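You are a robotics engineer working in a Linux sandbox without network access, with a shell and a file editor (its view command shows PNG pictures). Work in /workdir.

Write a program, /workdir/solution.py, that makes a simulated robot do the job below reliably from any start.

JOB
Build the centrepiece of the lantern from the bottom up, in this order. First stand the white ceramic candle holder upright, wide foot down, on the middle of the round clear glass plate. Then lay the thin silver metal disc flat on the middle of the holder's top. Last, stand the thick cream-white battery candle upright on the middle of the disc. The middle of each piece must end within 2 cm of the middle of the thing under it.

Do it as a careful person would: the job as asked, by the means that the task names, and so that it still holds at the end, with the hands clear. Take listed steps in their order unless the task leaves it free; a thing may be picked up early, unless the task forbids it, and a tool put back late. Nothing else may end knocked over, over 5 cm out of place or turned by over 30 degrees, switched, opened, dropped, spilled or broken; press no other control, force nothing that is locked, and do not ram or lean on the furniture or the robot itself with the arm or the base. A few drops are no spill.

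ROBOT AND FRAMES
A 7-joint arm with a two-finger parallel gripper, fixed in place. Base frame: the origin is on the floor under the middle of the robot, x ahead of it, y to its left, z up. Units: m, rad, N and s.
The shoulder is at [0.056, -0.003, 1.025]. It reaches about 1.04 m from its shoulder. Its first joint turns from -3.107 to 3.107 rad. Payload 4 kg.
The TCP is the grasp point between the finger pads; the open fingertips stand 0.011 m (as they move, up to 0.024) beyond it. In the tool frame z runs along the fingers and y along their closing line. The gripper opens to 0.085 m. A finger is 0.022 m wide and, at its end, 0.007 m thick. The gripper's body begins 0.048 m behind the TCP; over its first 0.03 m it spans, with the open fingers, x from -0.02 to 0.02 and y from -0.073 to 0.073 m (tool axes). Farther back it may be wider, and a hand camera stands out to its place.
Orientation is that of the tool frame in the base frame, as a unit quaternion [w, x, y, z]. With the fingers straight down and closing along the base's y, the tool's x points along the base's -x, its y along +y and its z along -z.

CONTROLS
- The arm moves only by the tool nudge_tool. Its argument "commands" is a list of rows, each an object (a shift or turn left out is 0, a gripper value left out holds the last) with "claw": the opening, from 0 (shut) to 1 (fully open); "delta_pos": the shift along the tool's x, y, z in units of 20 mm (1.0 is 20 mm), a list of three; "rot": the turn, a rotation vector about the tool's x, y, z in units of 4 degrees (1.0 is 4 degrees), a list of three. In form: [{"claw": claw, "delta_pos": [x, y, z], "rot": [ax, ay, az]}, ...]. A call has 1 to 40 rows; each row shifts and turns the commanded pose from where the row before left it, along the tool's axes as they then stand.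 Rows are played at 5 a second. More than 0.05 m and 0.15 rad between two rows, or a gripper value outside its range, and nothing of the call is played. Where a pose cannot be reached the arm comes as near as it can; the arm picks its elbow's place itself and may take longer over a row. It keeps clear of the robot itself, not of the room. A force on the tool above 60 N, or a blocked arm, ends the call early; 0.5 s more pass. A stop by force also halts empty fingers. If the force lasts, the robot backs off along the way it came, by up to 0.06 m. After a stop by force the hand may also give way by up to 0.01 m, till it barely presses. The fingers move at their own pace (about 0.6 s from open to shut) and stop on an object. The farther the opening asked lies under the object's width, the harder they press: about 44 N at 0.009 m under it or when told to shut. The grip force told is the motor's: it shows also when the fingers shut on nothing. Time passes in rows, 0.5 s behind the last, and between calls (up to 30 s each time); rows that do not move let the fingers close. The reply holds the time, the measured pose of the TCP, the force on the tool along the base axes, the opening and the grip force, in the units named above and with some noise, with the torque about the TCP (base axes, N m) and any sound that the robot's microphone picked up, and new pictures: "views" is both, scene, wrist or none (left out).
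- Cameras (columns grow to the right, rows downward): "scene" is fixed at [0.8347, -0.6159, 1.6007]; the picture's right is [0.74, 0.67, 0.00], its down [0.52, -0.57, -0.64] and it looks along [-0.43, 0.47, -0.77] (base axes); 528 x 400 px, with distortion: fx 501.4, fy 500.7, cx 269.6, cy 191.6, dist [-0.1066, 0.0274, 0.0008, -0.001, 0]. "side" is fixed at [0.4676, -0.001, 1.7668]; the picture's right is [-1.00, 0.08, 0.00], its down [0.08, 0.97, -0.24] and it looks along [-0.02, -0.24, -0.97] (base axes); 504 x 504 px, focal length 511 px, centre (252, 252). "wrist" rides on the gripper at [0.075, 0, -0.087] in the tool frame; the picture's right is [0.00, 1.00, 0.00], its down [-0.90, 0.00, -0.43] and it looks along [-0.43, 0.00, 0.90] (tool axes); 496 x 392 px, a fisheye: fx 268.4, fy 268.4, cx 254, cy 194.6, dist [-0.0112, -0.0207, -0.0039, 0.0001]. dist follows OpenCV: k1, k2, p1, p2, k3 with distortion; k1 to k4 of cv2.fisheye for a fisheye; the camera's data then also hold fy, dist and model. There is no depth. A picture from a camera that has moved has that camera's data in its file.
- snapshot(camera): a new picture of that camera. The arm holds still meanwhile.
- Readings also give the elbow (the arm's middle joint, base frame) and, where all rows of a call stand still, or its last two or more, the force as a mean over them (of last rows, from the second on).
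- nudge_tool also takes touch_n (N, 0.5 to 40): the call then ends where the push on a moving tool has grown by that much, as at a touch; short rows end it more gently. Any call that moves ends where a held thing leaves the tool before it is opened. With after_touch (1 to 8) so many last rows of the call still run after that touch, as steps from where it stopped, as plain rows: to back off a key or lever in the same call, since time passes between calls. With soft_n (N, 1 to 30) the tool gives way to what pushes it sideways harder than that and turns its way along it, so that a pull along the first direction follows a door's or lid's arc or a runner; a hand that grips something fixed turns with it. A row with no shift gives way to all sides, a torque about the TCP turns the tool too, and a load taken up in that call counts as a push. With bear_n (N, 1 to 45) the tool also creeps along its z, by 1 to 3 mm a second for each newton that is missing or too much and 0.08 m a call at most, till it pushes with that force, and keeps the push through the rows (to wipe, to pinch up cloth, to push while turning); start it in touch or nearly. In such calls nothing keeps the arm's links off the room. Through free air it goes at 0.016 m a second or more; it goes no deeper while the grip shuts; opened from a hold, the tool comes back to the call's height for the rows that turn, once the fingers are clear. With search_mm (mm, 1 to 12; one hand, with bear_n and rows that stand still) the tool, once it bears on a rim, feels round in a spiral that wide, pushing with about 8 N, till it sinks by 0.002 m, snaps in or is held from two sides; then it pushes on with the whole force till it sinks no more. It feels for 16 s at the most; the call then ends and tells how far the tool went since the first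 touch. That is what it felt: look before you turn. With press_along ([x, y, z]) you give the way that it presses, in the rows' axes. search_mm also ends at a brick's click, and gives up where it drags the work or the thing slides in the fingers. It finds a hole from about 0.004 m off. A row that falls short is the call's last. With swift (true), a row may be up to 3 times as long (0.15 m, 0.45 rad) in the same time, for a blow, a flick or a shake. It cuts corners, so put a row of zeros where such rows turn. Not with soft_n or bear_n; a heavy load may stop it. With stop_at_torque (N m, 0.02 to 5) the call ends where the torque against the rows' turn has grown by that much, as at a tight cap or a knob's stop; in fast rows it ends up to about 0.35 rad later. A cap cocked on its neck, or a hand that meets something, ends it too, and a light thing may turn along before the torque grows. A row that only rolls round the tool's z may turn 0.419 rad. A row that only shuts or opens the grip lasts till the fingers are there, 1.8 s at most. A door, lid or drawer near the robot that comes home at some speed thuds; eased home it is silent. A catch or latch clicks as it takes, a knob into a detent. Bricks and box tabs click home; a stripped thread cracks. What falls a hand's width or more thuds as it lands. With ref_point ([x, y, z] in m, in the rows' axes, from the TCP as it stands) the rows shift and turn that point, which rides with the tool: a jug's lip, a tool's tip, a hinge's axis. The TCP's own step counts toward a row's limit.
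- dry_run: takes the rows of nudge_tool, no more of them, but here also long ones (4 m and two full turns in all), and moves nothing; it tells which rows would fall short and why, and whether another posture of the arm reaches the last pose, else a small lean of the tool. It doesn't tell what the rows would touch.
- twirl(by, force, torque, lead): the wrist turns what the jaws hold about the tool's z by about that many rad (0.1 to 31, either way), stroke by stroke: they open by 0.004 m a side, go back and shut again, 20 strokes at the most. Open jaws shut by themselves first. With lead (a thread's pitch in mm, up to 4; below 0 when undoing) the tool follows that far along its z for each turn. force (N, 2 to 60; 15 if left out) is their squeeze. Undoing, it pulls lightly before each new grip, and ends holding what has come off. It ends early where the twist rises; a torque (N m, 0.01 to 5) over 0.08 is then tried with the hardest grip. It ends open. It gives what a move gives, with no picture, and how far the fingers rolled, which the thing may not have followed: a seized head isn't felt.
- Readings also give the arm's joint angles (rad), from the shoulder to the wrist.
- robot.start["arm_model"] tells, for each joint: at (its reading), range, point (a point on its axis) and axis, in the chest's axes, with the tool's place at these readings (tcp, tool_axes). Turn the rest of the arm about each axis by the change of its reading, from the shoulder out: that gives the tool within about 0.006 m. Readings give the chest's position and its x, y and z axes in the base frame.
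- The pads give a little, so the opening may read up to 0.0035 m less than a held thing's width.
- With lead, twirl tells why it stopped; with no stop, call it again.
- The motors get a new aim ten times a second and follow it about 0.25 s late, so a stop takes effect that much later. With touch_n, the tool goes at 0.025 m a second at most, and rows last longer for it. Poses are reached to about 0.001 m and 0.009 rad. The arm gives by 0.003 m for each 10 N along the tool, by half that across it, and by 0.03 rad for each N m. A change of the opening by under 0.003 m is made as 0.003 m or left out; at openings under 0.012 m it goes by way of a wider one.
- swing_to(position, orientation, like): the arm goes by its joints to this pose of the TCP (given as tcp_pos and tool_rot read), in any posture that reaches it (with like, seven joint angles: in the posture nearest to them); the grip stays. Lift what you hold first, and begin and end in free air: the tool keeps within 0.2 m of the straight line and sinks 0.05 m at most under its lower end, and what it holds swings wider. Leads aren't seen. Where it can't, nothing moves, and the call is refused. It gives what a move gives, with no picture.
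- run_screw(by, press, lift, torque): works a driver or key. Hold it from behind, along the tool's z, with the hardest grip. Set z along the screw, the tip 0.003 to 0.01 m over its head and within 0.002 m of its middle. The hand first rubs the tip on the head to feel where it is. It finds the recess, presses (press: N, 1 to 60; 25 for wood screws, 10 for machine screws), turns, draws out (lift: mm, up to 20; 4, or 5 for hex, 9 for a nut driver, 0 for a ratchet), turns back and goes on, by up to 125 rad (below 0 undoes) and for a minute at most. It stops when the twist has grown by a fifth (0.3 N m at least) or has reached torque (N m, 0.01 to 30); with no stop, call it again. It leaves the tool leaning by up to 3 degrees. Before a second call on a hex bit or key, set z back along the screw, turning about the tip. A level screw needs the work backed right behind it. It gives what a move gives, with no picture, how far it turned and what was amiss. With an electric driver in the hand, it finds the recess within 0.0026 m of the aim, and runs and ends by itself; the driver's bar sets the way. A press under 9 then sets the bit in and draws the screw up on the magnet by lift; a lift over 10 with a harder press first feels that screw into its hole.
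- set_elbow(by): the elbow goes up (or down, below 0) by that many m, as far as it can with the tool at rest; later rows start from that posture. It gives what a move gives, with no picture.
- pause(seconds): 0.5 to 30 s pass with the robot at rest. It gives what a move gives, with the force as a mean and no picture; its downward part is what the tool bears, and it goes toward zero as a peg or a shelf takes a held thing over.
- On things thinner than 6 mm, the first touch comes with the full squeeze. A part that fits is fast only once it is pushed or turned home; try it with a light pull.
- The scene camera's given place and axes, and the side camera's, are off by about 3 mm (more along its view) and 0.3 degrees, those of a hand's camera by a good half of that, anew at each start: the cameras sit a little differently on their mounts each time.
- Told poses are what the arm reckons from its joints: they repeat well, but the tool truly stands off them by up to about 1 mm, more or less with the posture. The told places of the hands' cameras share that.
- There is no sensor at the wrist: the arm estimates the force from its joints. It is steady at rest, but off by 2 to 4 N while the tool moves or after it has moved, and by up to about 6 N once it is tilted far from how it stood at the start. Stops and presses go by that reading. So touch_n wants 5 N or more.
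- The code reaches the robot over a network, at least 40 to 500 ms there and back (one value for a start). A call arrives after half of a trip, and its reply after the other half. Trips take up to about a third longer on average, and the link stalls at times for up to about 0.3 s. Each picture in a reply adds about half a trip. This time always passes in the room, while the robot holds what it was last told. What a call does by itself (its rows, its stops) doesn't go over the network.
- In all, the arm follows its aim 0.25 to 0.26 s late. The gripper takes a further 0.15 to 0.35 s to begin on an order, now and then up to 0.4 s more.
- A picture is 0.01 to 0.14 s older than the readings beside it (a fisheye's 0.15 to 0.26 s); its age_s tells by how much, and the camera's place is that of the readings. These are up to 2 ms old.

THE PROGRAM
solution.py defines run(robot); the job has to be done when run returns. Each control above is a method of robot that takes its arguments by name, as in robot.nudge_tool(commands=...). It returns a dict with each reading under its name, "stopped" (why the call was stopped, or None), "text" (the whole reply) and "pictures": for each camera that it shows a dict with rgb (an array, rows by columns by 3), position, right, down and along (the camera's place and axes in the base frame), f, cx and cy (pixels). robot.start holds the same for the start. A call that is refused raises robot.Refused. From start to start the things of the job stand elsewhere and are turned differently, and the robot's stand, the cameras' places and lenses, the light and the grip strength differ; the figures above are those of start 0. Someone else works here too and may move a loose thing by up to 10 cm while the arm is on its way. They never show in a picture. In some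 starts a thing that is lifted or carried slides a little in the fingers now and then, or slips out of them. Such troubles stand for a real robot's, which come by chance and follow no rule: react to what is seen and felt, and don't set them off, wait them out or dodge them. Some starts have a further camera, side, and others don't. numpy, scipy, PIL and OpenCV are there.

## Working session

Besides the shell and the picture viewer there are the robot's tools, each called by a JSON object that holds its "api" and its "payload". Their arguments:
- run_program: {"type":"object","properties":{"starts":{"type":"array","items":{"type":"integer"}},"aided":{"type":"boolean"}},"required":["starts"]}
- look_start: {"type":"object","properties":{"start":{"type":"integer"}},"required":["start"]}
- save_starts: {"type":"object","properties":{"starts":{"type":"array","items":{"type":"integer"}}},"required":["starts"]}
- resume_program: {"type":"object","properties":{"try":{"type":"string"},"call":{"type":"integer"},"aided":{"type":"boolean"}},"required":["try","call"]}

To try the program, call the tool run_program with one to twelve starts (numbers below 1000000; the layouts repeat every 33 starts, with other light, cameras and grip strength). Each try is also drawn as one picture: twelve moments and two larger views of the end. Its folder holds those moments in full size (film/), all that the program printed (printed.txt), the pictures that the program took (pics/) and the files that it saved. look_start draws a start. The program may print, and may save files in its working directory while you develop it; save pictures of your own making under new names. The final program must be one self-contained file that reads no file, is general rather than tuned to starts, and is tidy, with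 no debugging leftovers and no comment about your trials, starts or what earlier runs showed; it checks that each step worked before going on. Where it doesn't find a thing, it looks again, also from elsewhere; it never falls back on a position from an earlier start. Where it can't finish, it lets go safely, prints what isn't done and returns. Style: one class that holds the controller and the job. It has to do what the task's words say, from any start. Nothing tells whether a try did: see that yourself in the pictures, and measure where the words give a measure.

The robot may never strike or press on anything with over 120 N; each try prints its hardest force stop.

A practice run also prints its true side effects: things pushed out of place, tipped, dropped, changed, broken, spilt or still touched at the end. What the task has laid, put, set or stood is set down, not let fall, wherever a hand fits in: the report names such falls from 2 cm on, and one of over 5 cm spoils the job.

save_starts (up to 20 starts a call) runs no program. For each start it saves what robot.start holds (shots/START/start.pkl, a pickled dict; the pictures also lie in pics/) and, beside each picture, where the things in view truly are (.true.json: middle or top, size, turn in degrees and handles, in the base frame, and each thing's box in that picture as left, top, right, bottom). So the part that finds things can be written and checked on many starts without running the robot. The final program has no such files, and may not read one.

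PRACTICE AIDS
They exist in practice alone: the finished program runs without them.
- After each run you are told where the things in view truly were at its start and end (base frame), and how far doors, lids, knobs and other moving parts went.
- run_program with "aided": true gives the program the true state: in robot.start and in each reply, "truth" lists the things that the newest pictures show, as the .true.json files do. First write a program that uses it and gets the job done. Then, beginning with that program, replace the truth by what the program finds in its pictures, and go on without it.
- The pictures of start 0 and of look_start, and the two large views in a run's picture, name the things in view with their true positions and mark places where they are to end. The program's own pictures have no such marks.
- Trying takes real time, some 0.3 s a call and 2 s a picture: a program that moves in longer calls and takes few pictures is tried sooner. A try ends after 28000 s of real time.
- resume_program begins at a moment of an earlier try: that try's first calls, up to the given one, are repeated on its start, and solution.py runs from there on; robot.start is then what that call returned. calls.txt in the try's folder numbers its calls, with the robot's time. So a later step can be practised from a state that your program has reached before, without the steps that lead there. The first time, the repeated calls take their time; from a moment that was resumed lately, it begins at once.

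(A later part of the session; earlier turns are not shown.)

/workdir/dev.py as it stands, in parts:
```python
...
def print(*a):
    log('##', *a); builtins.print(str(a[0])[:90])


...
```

{"api": "run_program", "payload": {"starts": [307,312,313,314,315,316,317,318,319,320,321,322]}}

```text
start 307: the program ran to its end; ended at 118 s after 61 calls; force stops 0; side effects: none; picture: runs/041_start307/film.png
truly, at the start (base frame, m): candle holder middle [0.026, -0.68, 0.818], turned -153.0 degrees; round glass plate top [0.439, -0.482, 0.764], turned -45.0 degrees; metal disc middle [0.139, -0.485, 0.762], turned 95.0 degrees; battery candle middle [0.266, -0.634, 0.811], turned -51.0 degrees; metal disc top [0.139, -0.485, 0.763], turned 95.0 degrees
truly, at the end (base frame, m): candle holder middle [0.446, -0.486, 0.822], turned -112.0 degrees; round glass plate top [0.439, -0.482, 0.764], turned -45.0 degrees; metal disc middle [0.449, -0.486, 0.882], turned 95.0 degrees; battery candle middle [0.449, -0.486, 0.935], turned -29.0 degrees; metal disc top [0.449, -0.486, 0.883], turned 95.0 degrees; round glass plate middle [0.439, -0.482, 0.762], turned -45.0 degrees; wooden slat middle [0.367, -0.34, 0.773], turned 56.0 degrees; wooden slat middle [0.565, -0.403, 0.773], turned -50.0 degrees; wooden slat middle [0.572, -0.378, 0.773], turned -50.0 degrees; wooden slat middle [0.485, -0.633, 0.773], turned 51.0 degrees; adhesive tube cap middle [0.307, -0.24, 0.779], turned -54.0 degrees; craft adhesive tube middle [0.357, -0.203, 0.771], turned -54.0 degrees; loaded glue stick middle [0.603, -0.787, 0.918], slid to 0.0 (shut 0.0, open 0.134); hot glue gun middle [0.567, -0.806, 0.792], turned 29.0 degrees; small wooden block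 middle [0.212, -0.714, 0.765], turned 35.0 degrees
truly, parts that move: loaded glue stick slides from 0 (shut) to 134 (open) mm: 0 at the start, 0 to 0 on the way, 0 at the end; battery candle button slides from 0 (shut) to 3 (open) mm: -0 at the start, -0 to -0 on the way, -0 at the end; glue gun trigger turns from 0 (shut) to 20 (open) degrees: -0 at the start, -0 to -0 on the way, -0 at the end
The centrepiece is built.

start 312: the program ran to its end; ended at 153 s after 77 calls; force stops 0; side effects: none; picture: runs/041_start312/film.png
truly, at the start (base frame, m): candle holder middle [0.372, -0.58, 0.818], turned -61.0 degrees; round glass plate top [0.51, -0.482, 0.764], turned -45.0 degrees; metal disc middle [0.066, -0.684, 0.762], turned -96.0 degrees; battery candle middle [0.417, -0.714, 0.811], turned -45.0 degrees; metal disc top [0.066, -0.684, 0.763], turned -96.0 degrees
truly, at the end (base frame, m): candle holder middle [0.513, -0.483, 0.822], turned -47.0 degrees; round glass plate top [0.51, -0.482, 0.764], turned -45.0 degrees; metal disc middle [0.513, -0.48, 0.882], turned -96.0 degrees; battery candle middle [0.513, -0.478, 0.935], turned -28.0 degrees; metal disc top [0.513, -0.48, 0.883], turned -96.0 degrees; round glass plate middle [0.51, -0.482, 0.762], turned -45.0 degrees; wooden slat middle [0.438, -0.34, 0.773], turned 56.0 degrees; wooden slat middle [0.636, -0.403, 0.773], turned -50.0 degrees; wooden slat middle [0.642, -0.378, 0.773], turned -50.0 degrees; wooden slat middle [0.556, -0.633, 0.773], turned 51.0 degrees; adhesive tube cap middle [0.378, -0.24, 0.779], turned -54.0 degrees; craft adhesive tube middle [0.428, -0.203, 0.771], turned -54.0 degrees; loaded glue stick middle [0.673, -0.787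, 0.918], slid to 0.0 (shut 0.0, open 0.134); hot glue gun middle [0.638, -0.806, 0.792], turned 29.0 degrees; small wooden block middle [0.283, -0.714, 0.765], turned 35.0 degrees
truly, parts that move: loaded glue stick slides from 0 (shut) to 134 (open) mm: 0 at the start, 0 to 0 on the way, 0 at the end; glue gun trigger turns from 0 (shut) to 20 (open) degrees: -0 at the start, -0 to -0 on the way, -0 at the end; battery candle button slides from 0 (shut) to 3 (open) mm: -0 at the start, -0 to -0 on the way, -0 at the end; glue gun stand turns from 0 (shut) to 120 (open) degrees: -0 at the start, -0 to -0 on the way, -0 at the end
The centrepiece is built.

start 313: the program ran to its end; ended at 147 s after 72 calls; force stops 0; side effects: none; picture: runs/041_start313/film.png
truly, at the start (base frame, m): candle holder middle [0.313, -0.585, 0.818], turned 152.0 degrees; round glass plate top [0.51, -0.482, 0.764], turned -45.0 degrees; metal disc middle [0.149, -0.6, 0.762], turned 47.0 degrees; battery candle middle [0.417, -0.714, 0.811], turned -45.0 degrees; metal disc top [0.149, -0.6, 0.763], turned 47.0 degrees; adhesive tube cap middle [0.378, -0.24, 0.779], turned -54.0 degrees; wooden slat middle [0.438, -0.34, 0.773], turned 56.0 degrees
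truly, at the end (base frame, m): candle holder middle [0.51, -0.484, 0.822], turned 161.0 degrees; round glass plate top [0.51, -0.482, 0.764], turned -45.0 degrees; metal disc middle [0.512, -0.48, 0.882], turned 47.0 degrees; battery candle middle [0.512, -0.48, 0.935], turned -58.0 degrees; metal disc top [0.512, -0.48, 0.883], turned 47.0 degrees; battery candle button middle [0.492, -0.447, 0.901], slid to -0.0 (shut 0.0, open 0.003); round glass plate middle [0.51, -0.482, 0.762], turned -45.0 degrees; wooden slat middle [0.438, -0.34, 0.773], turned 56.0 degrees; wooden slat middle [0.636, -0.403, 0.773], turned -50.0 degrees; wooden slat middle [0.642, -0.378, 0.773], turned -50.0 degrees; wooden slat middle [0.556, -0.633, 0.773], turned 51.0 degrees; adhesive tube cap middle [0.378, -0.24, 0.779], turned -54.0 degrees; craft adhesive tube middle [0.428, -0.203, 0.771], turned -54.0 degrees; loaded glue stick middle [0.673, -0.787, 0.918], slid to 0.0 (shut 0.0, open 0.134); hot glue gun middle [0.638, -0.806, 0.792], turned 29.0 degrees; small wooden block middle [0.283, -0.714, 0.765], turned 35.0 degrees
truly, parts that move: loaded glue stick slides from 0 (shut) to 134 (open) mm: 0 at the start, 0 to 0 on the way, 0 at the end; battery candle button slides from 0 (shut) to 3 (open) mm: -0 at the start, -0 to -0 on the way, -0 at the end; glue gun trigger turns from 0 (shut) to 20 (open) degrees: -0 at the start, -0 to -0 on the way, -0 at the end; glue gun stand turns from 0 (shut) to 120 (open) degrees: -0 at the start, -0 to -0 on the way, -0 at the end
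Trouble with the candle: the candle is not where it was
The centrepiece is built.

start 314: the program ran to its end; ended at 267 s after 145 calls; force stops 0; side effects: none; picture: runs/041_start314/film.png
truly, at the start (base frame, m): candle holder middle [0.168, -0.663, 0.818], turned -171.0 degrees; round glass plate top [0.475, -0.517, 0.764], turned -45.0 degrees; metal disc middle [0.141, -0.504, 0.762], turned -69.0 degrees; battery candle middle [0.327, -0.689, 0.811], turned -156.0 degrees; metal disc top [0.141, -0.504, 0.763], turned -69.0 degrees; craft adhesive tube middle [0.393, -0.238, 0.771], turned -54.0 degrees; adhesive tube cap middle [0.342, -0.275, 0.779], turned -54.0 degrees; wooden slat middle [0.403, -0.375, 0.773], turned 56.0 degrees; wooden slat middle [0.607, -0.413, 0.773], turned -50.0 degrees; wooden slat middle [0.601, -0.439, 0.773], turned -50.0 degrees; round glass plate middle [0.475, -0.517, 0.762], turned -45.0 degrees
truly, at the end (base frame, m): candle holder middle [0.476, -0.517, 0.822], turned -152.0 degrees; round glass plate top [0.475, -0.517, 0.764], turned -45.0 degrees; metal disc middle [0.475, -0.515, 0.882], turned 45.0 degrees; battery candle middle [0.476, -0.513, 0.935], turned -131.0 degrees; metal disc top [0.475, -0.515, 0.883], turned 45.0 degrees; round glass plate middle [0.475, -0.517, 0.762], turned -45.0 degrees; wooden slat middle [0.403, -0.375, 0.773], turned 56.0 degrees; wooden slat middle [0.601, -0.439, 0.773], turned -50.0 degrees; wooden slat middle [0.607, -0.413, 0.773], turned -50.0 degrees; wooden slat middle [0.521, -0.669, 0.773], turned 51.0 degrees; adhesive tube cap middle [0.342, -0.275, 0.779], turned -54.0 degrees; craft adhesive tube middle [0.393, -0.238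, 0.771], turned -54.0 degrees; loaded glue stick middle [0.638, -0.822, 0.918], slid to 0.0 (shut 0.0, open 0.134); hot glue gun middle [0.603, -0.842, 0.792], turned 29.0 degrees; small wooden block middle [0.247, -0.75, 0.765], turned 35.0 degrees
truly, parts that move: battery candle button slides from 0 (shut) to 3 (open) mm: -0 at the start, -0 to -0 on the way, -0 at the end; loaded glue stick slides from 0 (shut) to 134 (open) mm: 0 at the start, 0 to 0 on the way, 0 at the end; glue gun trigger turns from 0 (shut) to 20 (open) degrees: -0 at the start, -0 to -0 on the way, -0 at the end
Trouble with the disc: stopped in row 14: the held thing left the tool; the commanded pose is now the measured one
Trouble with the disc: stopped in row 9: the held thing left the tool; the commanded pose is now the measured one
The centrepiece is built.

start 315: the program ran to its end; ended at 164 s after 97 calls; force stops 0; side effects: none; picture: runs/041_start315/film.png
truly, at the start (base frame, m): candle holder middle [0.298, -0.61, 0.818], turned -50.0 degrees; round glass plate top [0.439, -0.482, 0.764], turned -45.0 degrees; metal disc middle [0.078, -0.636, 0.762], turned 79.0 degrees; battery candle middle [0.347, -0.714, 0.811], turned -45.0 degrees; metal disc top [0.078, -0.636, 0.763], turned 79.0 degrees
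truly, at the end (base frame, m): candle holder middle [0.443, -0.479, 0.822], turned -44.0 degrees; round glass plate top [0.439, -0.482, 0.764], turned -45.0 degrees; metal disc middle [0.444, -0.477, 0.882], turned 96.0 degrees; battery candle middle [0.445, -0.477, 0.935], turned -48.0 degrees; metal disc top [0.444, -0.477, 0.883], turned 96.0 degrees; round glass plate middle [0.439, -0.482, 0.762], turned -45.0 degrees; wooden slat middle [0.367, -0.34, 0.773], turned 56.0 degrees; wooden slat middle [0.565, -0.403, 0.773], turned -50.0 degrees; wooden slat middle [0.572, -0.378, 0.773], turned -50.0 degrees; wooden slat middle [0.486, -0.633, 0.773], turned 51.0 degrees; adhesive tube cap middle [0.307, -0.24, 0.779], turned -54.0 degrees; craft adhesive tube middle [0.357, -0.203, 0.771], turned -54.0 degrees; loaded glue stick middle [0.603, -0.787, 0.918], slid to 0.0 (shut 0.0, open 0.134); hot glue gun middle [0.568, -0.806, 0.792], turned 29.0 degrees; small wooden block middle [0.212, -0.714, 0.765], turned 35.0 degrees
truly, parts that move: loaded glue stick slides from 0 (shut) to 134 (open) mm: 0 at the start, 0 to 0 on the way, 0 at the end; glue gun trigger turns from 0 (shut) to 20 (open) degrees: -0 at the start, -0 to -0 on the way, -0 at the end; battery candle button slides from 0 (shut) to 3 (open) mm: -0 at the start, -0 to -0 on the way, -0 at the end; glue gun stand turns from 0 (shut) to 120 (open) degrees: -0 at the start, -0 to -0 on the way, -0 at the end
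Trouble with the disc: stopped in row 10: the held thing left the tool; the commanded pose is now the measured one
Trouble with the disc: the disc is not where it was
The centrepiece is built.

start 316: the program ran to its end; ended at 111 s after 61 calls; force stops 0; side effects: none; picture: runs/041_start316/film.png
truly, at the start (base frame, m): candle holder middle [0.075, -0.676, 0.818], turned 80.0 degrees; round glass plate top [0.475, -0.446, 0.764], turned -45.0 degrees; metal disc middle [0.191, -0.469, 0.762], turned -45.0 degrees; battery candle middle [0.287, -0.583, 0.811], turned 173.0 degrees; metal disc top [0.191, -0.469, 0.763], turned -45.0 degrees; small wooden block middle [0.248, -0.679, 0.765], turned 35.0 degrees; small wooden block middle [0.17, -0.749, 0.765], turned -57.0 degrees; small wooden block middle [0.222, -0.752, 0.765], turned -37.0 degrees
truly, at the end (base frame, m): candle holder middle [0.479, -0.444, 0.822], turned 102.0 degrees; round glass plate top [0.475, -0.446, 0.764], turned -45.0 degrees; metal disc middle [0.482, -0.439, 0.882], turned -44.0 degrees; battery candle middle [0.477, -0.444, 0.935], turned -165.0 degrees; metal disc top [0.482, -0.439, 0.883], turned -44.0 degrees; round glass plate middle [0.475, -0.446, 0.762], turned -45.0 degrees; wooden slat middle [0.403, -0.304, 0.773], turned 56.0 degrees; wooden slat middle [0.601, -0.368, 0.773], turned -50.0 degrees; wooden slat middle [0.607, -0.342, 0.773], turned -50.0 degrees; wooden slat middle [0.521, -0.598, 0.773], turned 51.0 degrees; adhesive tube cap middle [0.342, -0.205, 0.779], turned -54.0 degrees; craft adhesive tube middle [0.393, -0.168, 0.771], turned -54.0 degrees; loaded glue stick middle [0.638, -0.751, 0.918], slid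 to 0.0 (shut 0.0, open 0.134); hot glue gun middle [0.603, -0.771, 0.792], turned 29.0 degrees; small wooden block middle [0.248, -0.679, 0.765], turned 35.0 degrees
truly, parts that move: loaded glue stick slides from 0 (shut) to 134 (open) mm: 0 at the start, 0 to 0 on the way, 0 at the end; glue gun trigger turns from 0 (shut) to 20 (open) degrees: -0 at the start, -0 to -0 on the way, -0 at the end
The centrepiece is built.

start 317: the program ran to its end; ended at 181 s after 95 calls; force stops 0; side effects: none; picture: runs/041_start317/film.png
truly, at the start (base frame, m): candle holder middle [0.454, -0.322, 0.818], turned 16.0 degrees; round glass plate top [0.601, -0.08, 0.764], turned 0.0 degrees; metal disc middle [0.47, -0.502, 0.762], turned -153.0 degrees; battery candle middle [0.7, -0.31, 0.811], turned 0.0 degrees; metal disc top [0.47, -0.502, 0.763], turned -153.0 degrees
truly, at the end (base frame, m): candle holder middle [0.596, -0.081, 0.822], turned 49.0 degrees; round glass plate top [0.601, -0.08, 0.764], turned 0.0 degrees; metal disc middle [0.597, -0.076, 0.882], turned -151.0 degrees; battery candle middle [0.597, -0.076, 0.935], turned -2.0 degrees; metal disc top [0.597, -0.076, 0.883], turned -151.0 degrees; round glass plate middle [0.601, -0.08, 0.762], turned 0.0 degrees; wooden slat middle [0.45, -0.031, 0.773], turned 101.0 degrees; wooden slat middle [0.635, 0.065, 0.773], turned -5.0 degrees; wooden slat middle [0.621, 0.087, 0.773], turned -5.0 degrees; wooden slat middle [0.741, -0.155, 0.773], turned 96.0 degrees; adhesive tube cap middle [0.337, -0.003, 0.779], turned -9.0 degrees; craft adhesive tube middle [0.346, 0.059, 0.771], turned -9.0 degrees; loaded glue stick middle [0.933, -0.18, 0.918],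 slid to 0.0 (shut 0.0, open 0.134); hot glue gun middle [0.921, -0.219, 0.792], turned 74.0 degrees; small wooden block middle [0.605, -0.405, 0.765], turned 80.0 degrees
truly, parts that move: loaded glue stick slides from 0 (shut) to 134 (open) mm: 0 at the start, 0 to 0 on the way, 0 at the end; battery candle button slides from 0 (shut) to 3 (open) mm: -0 at the start, -0 to -0 on the way, -0 at the end; glue gun trigger turns from 0 (shut) to 20 (open) degrees: -0 at the start, -0 to -0 on the way, -0 at the end; glue gun stand turns from 0 (shut) to 120 (open) degrees: -0 at the start, -0 to -0 on the way, -0 at the end
Trouble with the disc: the disc is not where it was
Trouble with the disc: stopped in row 10: the held thing left the tool; the commanded pose is now the measured one
The centrepiece is built.

start 318: the program ran to its end; ended at 112 s after 62 calls; force stops 0; side effects: none; picture: runs/041_start318/film.png
truly, at the start (base frame, m): candle holder middle [0.659, -0.299, 0.818], turned 124.0 degrees; round glass plate top [0.701, -0.08, 0.764], turned 0.0 degrees; metal disc middle [0.431, -0.561, 0.762], turned -176.0 degrees; battery candle middle [0.8, -0.31, 0.811], turned 0.0 degrees; metal disc top [0.431, -0.561, 0.763], turned -176.0 degrees; adhesive tube cap middle [0.437, -0.003, 0.779], turned -9.0 degrees; wooden slat middle [0.55, -0.031, 0.773], turned 101.0 degrees; craft adhesive tube middle [0.446, 0.059, 0.771], turned -9.0 degrees; round glass plate middle [0.701, -0.08, 0.762], turned 0.0 degrees; wooden slat middle [0.721, 0.087, 0.773], turned -5.0 degrees; wooden slat middle [0.735, 0.065, 0.773], turned -5.0 degrees
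truly, at the end (base frame, m): candle holder middle [0.705, -0.08, 0.822], turned 143.0 degrees; round glass plate top [0.701, -0.08, 0.764], turned 0.0 degrees; metal disc middle [0.705, -0.077, 0.882], turned -177.0 degrees; battery candle middle [0.706, -0.08, 0.935], turned 20.0 degrees; metal disc top [0.705, -0.077, 0.883], turned -177.0 degrees; round glass plate middle [0.701, -0.08, 0.762], turned 0.0 degrees; wooden slat middle [0.55, -0.031, 0.773], turned 101.0 degrees; wooden slat middle [0.735, 0.065, 0.773], turned -5.0 degrees; wooden slat middle [0.721, 0.087, 0.773], turned -5.0 degrees; wooden slat middle [0.841, -0.155, 0.773], turned 96.0 degrees; adhesive tube cap middle [0.437, -0.003, 0.779], turned -9.0 degrees; craft adhesive tube middle [0.446, 0.059, 0.771], turned -9.0 degrees; loaded glue stick middle [1.033, -0.18, 0.918], slid to 0.0 (shut 0.0, open 0.134); hot glue gun middle [1.021, -0.219, 0.792], turned 74.0 degrees; small wooden block middle [0.705, -0.405, 0.765], turned 80.0 degrees
truly, parts that move: loaded glue stick slides from 0 (shut) to 134 (open) mm: 0 at the start, 0 to 0 on the way, 0 at the end; glue gun trigger turns from 0 (shut) to 20 (open) degrees: -0 at the start, -0 to -0 on the way, -0 at the end; battery candle button slides from 0 (shut) to 3 (open) mm: -0 at the start, -0 to -0 on the way, -0 at the end; glue gun stand turns from 0 (shut) to 120 (open) degrees: -0 at the start, -0 to -0 on the way, -0 at the end
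The centrepiece is built.

start 319: the program ran to its end; ended at 131 s after 61 calls; force stops 0; side effects: none; picture: runs/041_start319/film.png
truly, at the start (base frame, m): candle holder middle [0.01, -0.68, 0.818], turned -106.0 degrees; round glass plate top [0.475, -0.517, 0.764], turned -45.0 degrees; metal disc middle [0.144, -0.505, 0.762], turned 77.0 degrees; battery candle middle [0.287, -0.659, 0.811], turned 153.0 degrees; metal disc top [0.144, -0.505, 0.763], turned 77.0 degrees; adhesive tube cap middle [0.342, -0.275, 0.779], turned -54.0 degrees; wooden slat middle [0.403, -0.375, 0.773], turned 56.0 degrees; craft adhesive tube middle [0.393, -0.238, 0.771], turned -54.0 degrees; round glass plate middle [0.475, -0.517, 0.762], turned -45.0 degrees
truly, at the end (base frame, m): candle holder middle [0.478, -0.517, 0.822], turned -73.0 degrees; round glass plate top [0.475, -0.517, 0.764], turned -45.0 degrees; metal disc middle [0.48, -0.515, 0.882], turned 77.0 degrees; battery candle middle [0.483, -0.515, 0.935], turned 173.0 degrees; metal disc top [0.48, -0.515, 0.883], turned 77.0 degrees; round glass plate middle [0.475, -0.517, 0.762], turned -45.0 degrees; wooden slat middle [0.403, -0.375, 0.773], turned 56.0 degrees; wooden slat middle [0.601, -0.439, 0.773], turned -50.0 degrees; wooden slat middle [0.607, -0.413, 0.773], turned -50.0 degrees; wooden slat middle [0.521, -0.669, 0.773], turned 51.0 degrees; adhesive tube cap middle [0.342, -0.275, 0.779], turned -54.0 degrees; craft adhesive tube middle [0.393, -0.238, 0.771], turned -54.0 degrees; loaded glue stick middle [0.638, -0.822, 0.918], slid to 0.0 (shut 0.0, open 0.134); hot glue gun middle [0.603, -0.842, 0.792], turned 29.0 degrees
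truly, parts that move: loaded glue stick slides from 0 (shut) to 134 (open) mm: 0 at the start, 0 to 0 on the way, 0 at the end; glue gun trigger turns from 0 (shut) to 20 (open) degrees: -0 at the start, -0 to -0 on the way, -0 at the end
The centrepiece is built.

start 320: the program ran to its end; ended at 138 s after 61 calls; force stops 0; side effects: none; picture: runs/041_start320/film.png
truly, at the start (base frame, m): candle holder middle [0.168, -0.477, 0.818], turned 87.0 degrees; round glass plate top [0.51, -0.482, 0.764], turned -45.0 degrees; metal disc middle [0.131, -0.653, 0.762], turned 95.0 degrees; battery candle middle [0.417, -0.714, 0.811], turned -45.0 degrees; metal disc top [0.131, -0.653, 0.763], turned 95.0 degrees; adhesive tube cap middle [0.378, -0.24, 0.779], turned -54.0 degrees; wooden slat middle [0.438, -0.34, 0.773], turned 56.0 degrees; craft adhesive tube middle [0.428, -0.203, 0.771], turned -54.0 degrees; round glass plate middle [0.51, -0.482, 0.762], turned -45.0 degrees; battery candle button middle [0.39, -0.686, 0.778], slid to -0.0 (shut 0.0, open 0.003); small wooden block middle [0.283, -0.714, 0.765], turned 35.0 degrees; wooden slat middle [0.636, -0.403, 0.773], turned -50.0 degrees; wooden slat middle [0.642, -0.378, 0.773], turned -50.0 degrees
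truly, at the end (base frame, m): candle holder middle [0.515, -0.482, 0.822], turned 98.0 degrees; round glass plate top [0.51, -0.482, 0.764], turned -45.0 degrees; metal disc middle [0.518, -0.479, 0.882], turned 96.0 degrees; battery candle middle [0.516, -0.479, 0.935], turned -37.0 degrees; metal disc top [0.518, -0.479, 0.883], turned 96.0 degrees; round glass plate middle [0.51, -0.482, 0.762], turned -45.0 degrees; wooden slat middle [0.438, -0.34, 0.773], turned 56.0 degrees; wooden slat middle [0.636, -0.403, 0.773], turned -50.0 degrees; wooden slat middle [0.642, -0.378, 0.773], turned -50.0 degrees; wooden slat middle [0.556, -0.633, 0.773], turned 51.0 degrees; adhesive tube cap middle [0.378, -0.24, 0.779], turned -54.0 degrees; craft adhesive tube middle [0.428, -0.203, 0.771], turned -54.0 degrees; loaded glue stick middle [0.674, -0.787, 0.918], slid to 0.0 (shut 0.0, open 0.134); hot glue gun middle [0.638, -0.806, 0.792], turned 29.0 degrees; small wooden block middle [0.283, -0.714, 0.765], turned 35.0 degrees
truly, parts that move: battery candle button slides from 0 (shut) to 3 (open) mm: -0 at the start, -0 to -0 on the way, -0 at the end; loaded glue stick slides from 0 (shut) to 134 (open) mm: 0 at the start, 0 to 0 on the way, 0 at the end; glue gun trigger turns from 0 (shut) to 20 (open) degrees: -0 at the start, -0 to -0 on the way, -0 at the end; glue gun stand turns from 0 (shut) to 120 (open) degrees: -0 at the start, -0 to -0 on the way, -0 at the end
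The centrepiece is built.

start 321: the program ran to its end; ended at 114 s after 61 calls; force stops 0; side effects: none; picture: runs/041_start321/film.png
truly, at the start (base frame, m): candle holder middle [0.058, -0.721, 0.818], turned 169.0 degrees; round glass plate top [0.475, -0.517, 0.764], turned -45.0 degrees; metal disc middle [0.166, -0.51, 0.762], turned 117.0 degrees; battery candle middle [0.335, -0.691, 0.811], turned 15.0 degrees; metal disc top [0.166, -0.51, 0.763], turned 117.0 degrees; adhesive tube cap middle [0.342, -0.275, 0.779], turned -54.0 degrees; wooden slat middle [0.403, -0.375, 0.773], turned 56.0 degrees; small wooden block middle [0.248, -0.749, 0.765], turned 35.0 degrees; craft adhesive tube middle [0.393, -0.238, 0.771], turned -54.0 degrees
truly, at the end (base frame, m): candle holder middle [0.477, -0.517, 0.822], turned -162.0 degrees; round glass plate top [0.475, -0.517, 0.764], turned -45.0 degrees; metal disc middle [0.48, -0.516, 0.882], turned 117.0 degrees; battery candle middle [0.482, -0.513, 0.935], turned 33.0 degrees; metal disc top [0.48, -0.516, 0.883], turned 117.0 degrees; round glass plate middle [0.475, -0.517, 0.762], turned -45.0 degrees; wooden slat middle [0.403, -0.375, 0.773], turned 56.0 degrees; wooden slat middle [0.601, -0.438, 0.773], turned -50.0 degrees; wooden slat middle [0.607, -0.413, 0.773], turned -50.0 degrees; wooden slat middle [0.521, -0.669, 0.773], turned 51.0 degrees; adhesive tube cap middle [0.342, -0.275, 0.779], turned -54.0 degrees; craft adhesive tube middle [0.393, -0.238, 0.771], turned -54.0 degrees; loaded glue stick middle [0.638, -0.822, 0.918], slid to 0.0 (shut 0.0, open 0.134); hot glue gun middle [0.603, -0.842, 0.792], turned 29.0 degrees; small wooden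 block middle [0.248, -0.749, 0.765], turned 35.0 degrees
truly, parts that move: loaded glue stick slides from 0 (shut) to 134 (open) mm: 0 at the start, 0 to 0 on the way, 0 at the end; battery candle button slides from 0 (shut) to 3 (open) mm: -0 at the start, -0 to -0 on the way, -0 at the end; glue gun trigger turns from 0 (shut) to 20 (open) degrees: -0 at the start, -0 to -0 on the way, -0 at the end
The centrepiece is built.

start 322: the program ran to its end; ended at 242 s after 116 calls; force stops 0; side effects: none; picture: runs/041_start322/film.png
truly, at the start (base frame, m): candle holder middle [0.458, -0.38, 0.818], turned 49.0 degrees; round glass plate top [0.651, 0.02, 0.764], turned 0.0 degrees; metal disc middle [0.403, -0.509, 0.762], turned -82.0 degrees; battery candle middle [0.75, -0.21, 0.811], turned 0.0 degrees; metal disc top [0.403, -0.509, 0.763], turned -82.0 degrees; wooden slat middle [0.5, 0.069, 0.773], turned 101.0 degrees; round glass plate middle [0.651, 0.02, 0.762], turned 0.0 degrees; adhesive tube cap middle [0.387, 0.097, 0.779], turned -9.0 degrees; wooden slat middle [0.791, -0.055, 0.773], turned 96.0 degrees; craft adhesive tube middle [0.396, 0.159, 0.771], turned -9.0 degrees; small wooden block middle [0.655, -0.305, 0.765], turned 80.0 degrees; wooden slat middle [0.685, 0.165, 0.773], turned -5.0 degrees; wooden slat middle [0.671, 0.187, 0.773], turned -5.0 degrees; wooden finial middle [0.74, -0.31, 0.785], turned 0.0 degrees; small wooden block middle [0.688, -0.375, 0.765], turned 8.0 degrees; small wooden block middle [0.65, -0.41, 0.765], turned -12.0 degrees
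truly, at the end (base frame, m): candle holder middle [0.652, 0.023, 0.822], turned 86.0 degrees; round glass plate top [0.651, 0.02, 0.764], turned 0.0 degrees; metal disc middle [0.651, 0.028, 0.882], turned -79.0 degrees; battery candle middle [0.649, 0.03, 0.935], turned 12.0 degrees; metal disc top [0.651, 0.028, 0.883], turned -79.0 degrees; round glass plate middle [0.651, 0.02, 0.762], turned 0.0 degrees; wooden slat middle [0.5, 0.069, 0.773], turned 101.0 degrees; wooden slat middle [0.685, 0.165, 0.773], turned -5.0 degrees; wooden slat middle [0.671, 0.187, 0.773], turned -5.0 degrees; wooden slat middle [0.791, -0.055, 0.773], turned 96.0 degrees; adhesive tube cap middle [0.387, 0.097, 0.779], turned -9.0 degrees; craft adhesive tube middle [0.396, 0.159, 0.771], turned -9.0 degrees; loaded glue stick middle [0.983, -0.08, 0.918], slid to 0.0 (shut 0.0, open 0.134); hot glue gun middle [0.971, -0.119, 0.792], turned 74.0 degrees; small wooden block middle [0.655, -0.305, 0.765], turned 80.0 degrees
truly, parts that move: loaded glue stick slides from 0 (shut) to 134 (open) mm: 0 at the start, 0 to 0 on the way, 0 at the end; battery candle button slides from 0 (shut) to 3 (open) mm: -0 at the start, -0 to -0 on the way, -0 at the end; glue gun trigger turns from 0 (shut) to 20 (open) degrees: -0 at the start, -0 to -0 on the way, -0 at the end; glue gun stand turns from 0 (shut) to 120 (open) degrees: -0 at the start, -0 to -0 on the way, -0 at the end
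Trouble with the disc: the disc is not where it was
Trouble with the disc: stopped in row 17: the held thing left the tool; the commanded pose is now the measured one
The centrepiece is built.
```

```bash
cd /workdir; cmp solution.py core.py && cmp solution.py runs/041_start322/solution.py && echo same; python - <<'E'
import cv2,glob,numpy as np
ims=[]
for f in sorted(glob.glob('runs/041_*/film.png')):
    im=cv2.imread(f)[400:600,960:1280]
    im=cv2.resize(im[:,28:292],(330,250)); cv2.putText(im,f.split('start')[1][:3],(5,240),0,.7,(0,0,255),2); ims.append(im)
cv2.imwrite('v/a.png',np.vstack([np.hstack(ims[k:k+4]) for k in (0,4,8)]))
E
```

```text
same
```

View /workdir/v/a.png

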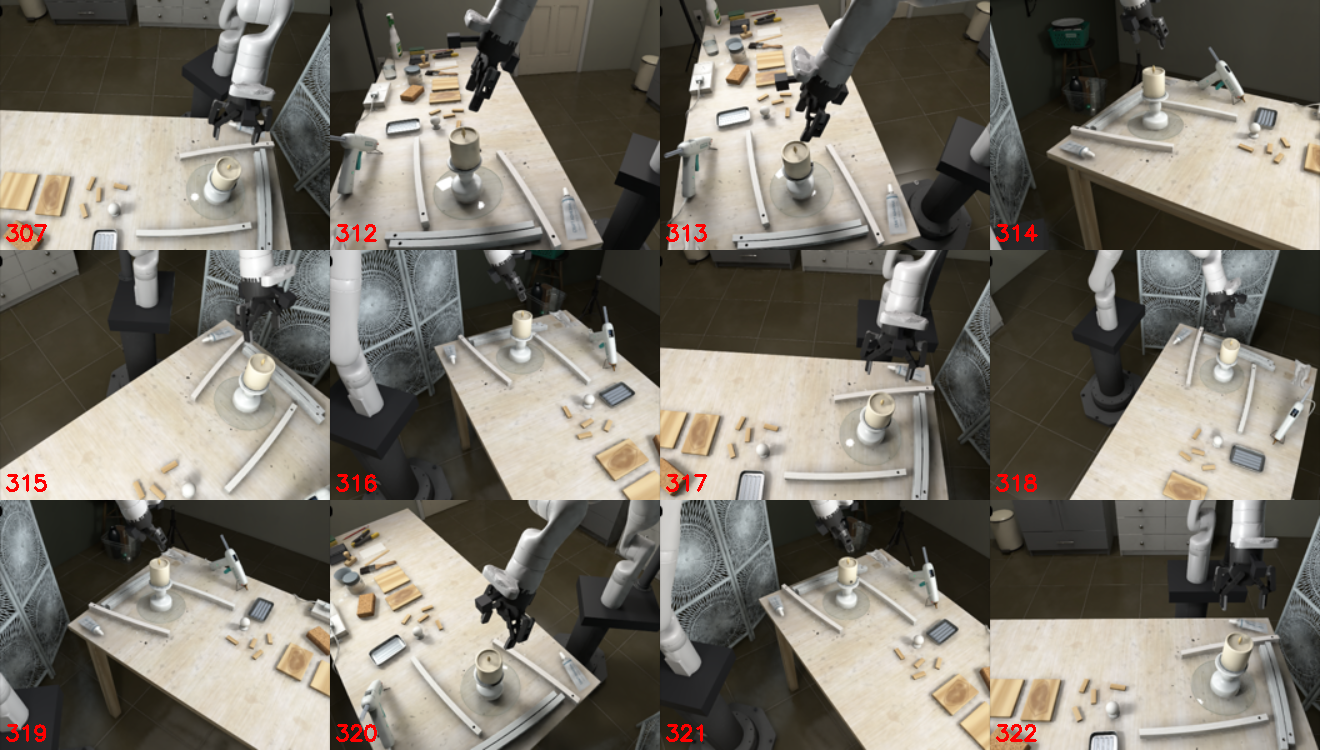

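```bash
cd /workdir && cmp solution.py core.py && echo same_as_core && python3 -c "import ast;t=ast.parse(open('solution.py').read());print([ (type(n).__name__, n.name) for n in t.body if hasattr(n,'name')])" && wc -l solution.py && ls -l --time-style=full-iso solution.py && grep -nE "open\(|truth|pickle|imwrite|imread|np\.load|\.save\(" solution.py; ls -dt --time-style=full-iso -l */ | head
```

```text
same_as_core
[('ClassDef', 'Centrepiece'), ('FunctionDef', 'run')]
864 solution.py
-rw-r--r-- 1 agent agent 50257 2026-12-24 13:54:54.253130362 +0000 solution.py
drwxr-xr-x 145 agent agent 4096 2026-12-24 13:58:00.432664813 +0000 runs/
drwxr-xr-x   2 agent agent 4096 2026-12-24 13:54:54.332658011 +0000 __pycache__/
drwxr-xr-x   2 agent agent 4096 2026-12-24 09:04:28.624021115 +0000 v/
drwxr-xr-x  75 agent agent 4096 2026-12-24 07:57:25.851874086 +0000 shots/
drwxr-xr-x   2 agent agent 4096 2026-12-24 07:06:56.219763356 +0000 pics/
drwxr-xr-x   3 agent agent 4096 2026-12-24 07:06:56.210315068 +0000 start0/
```

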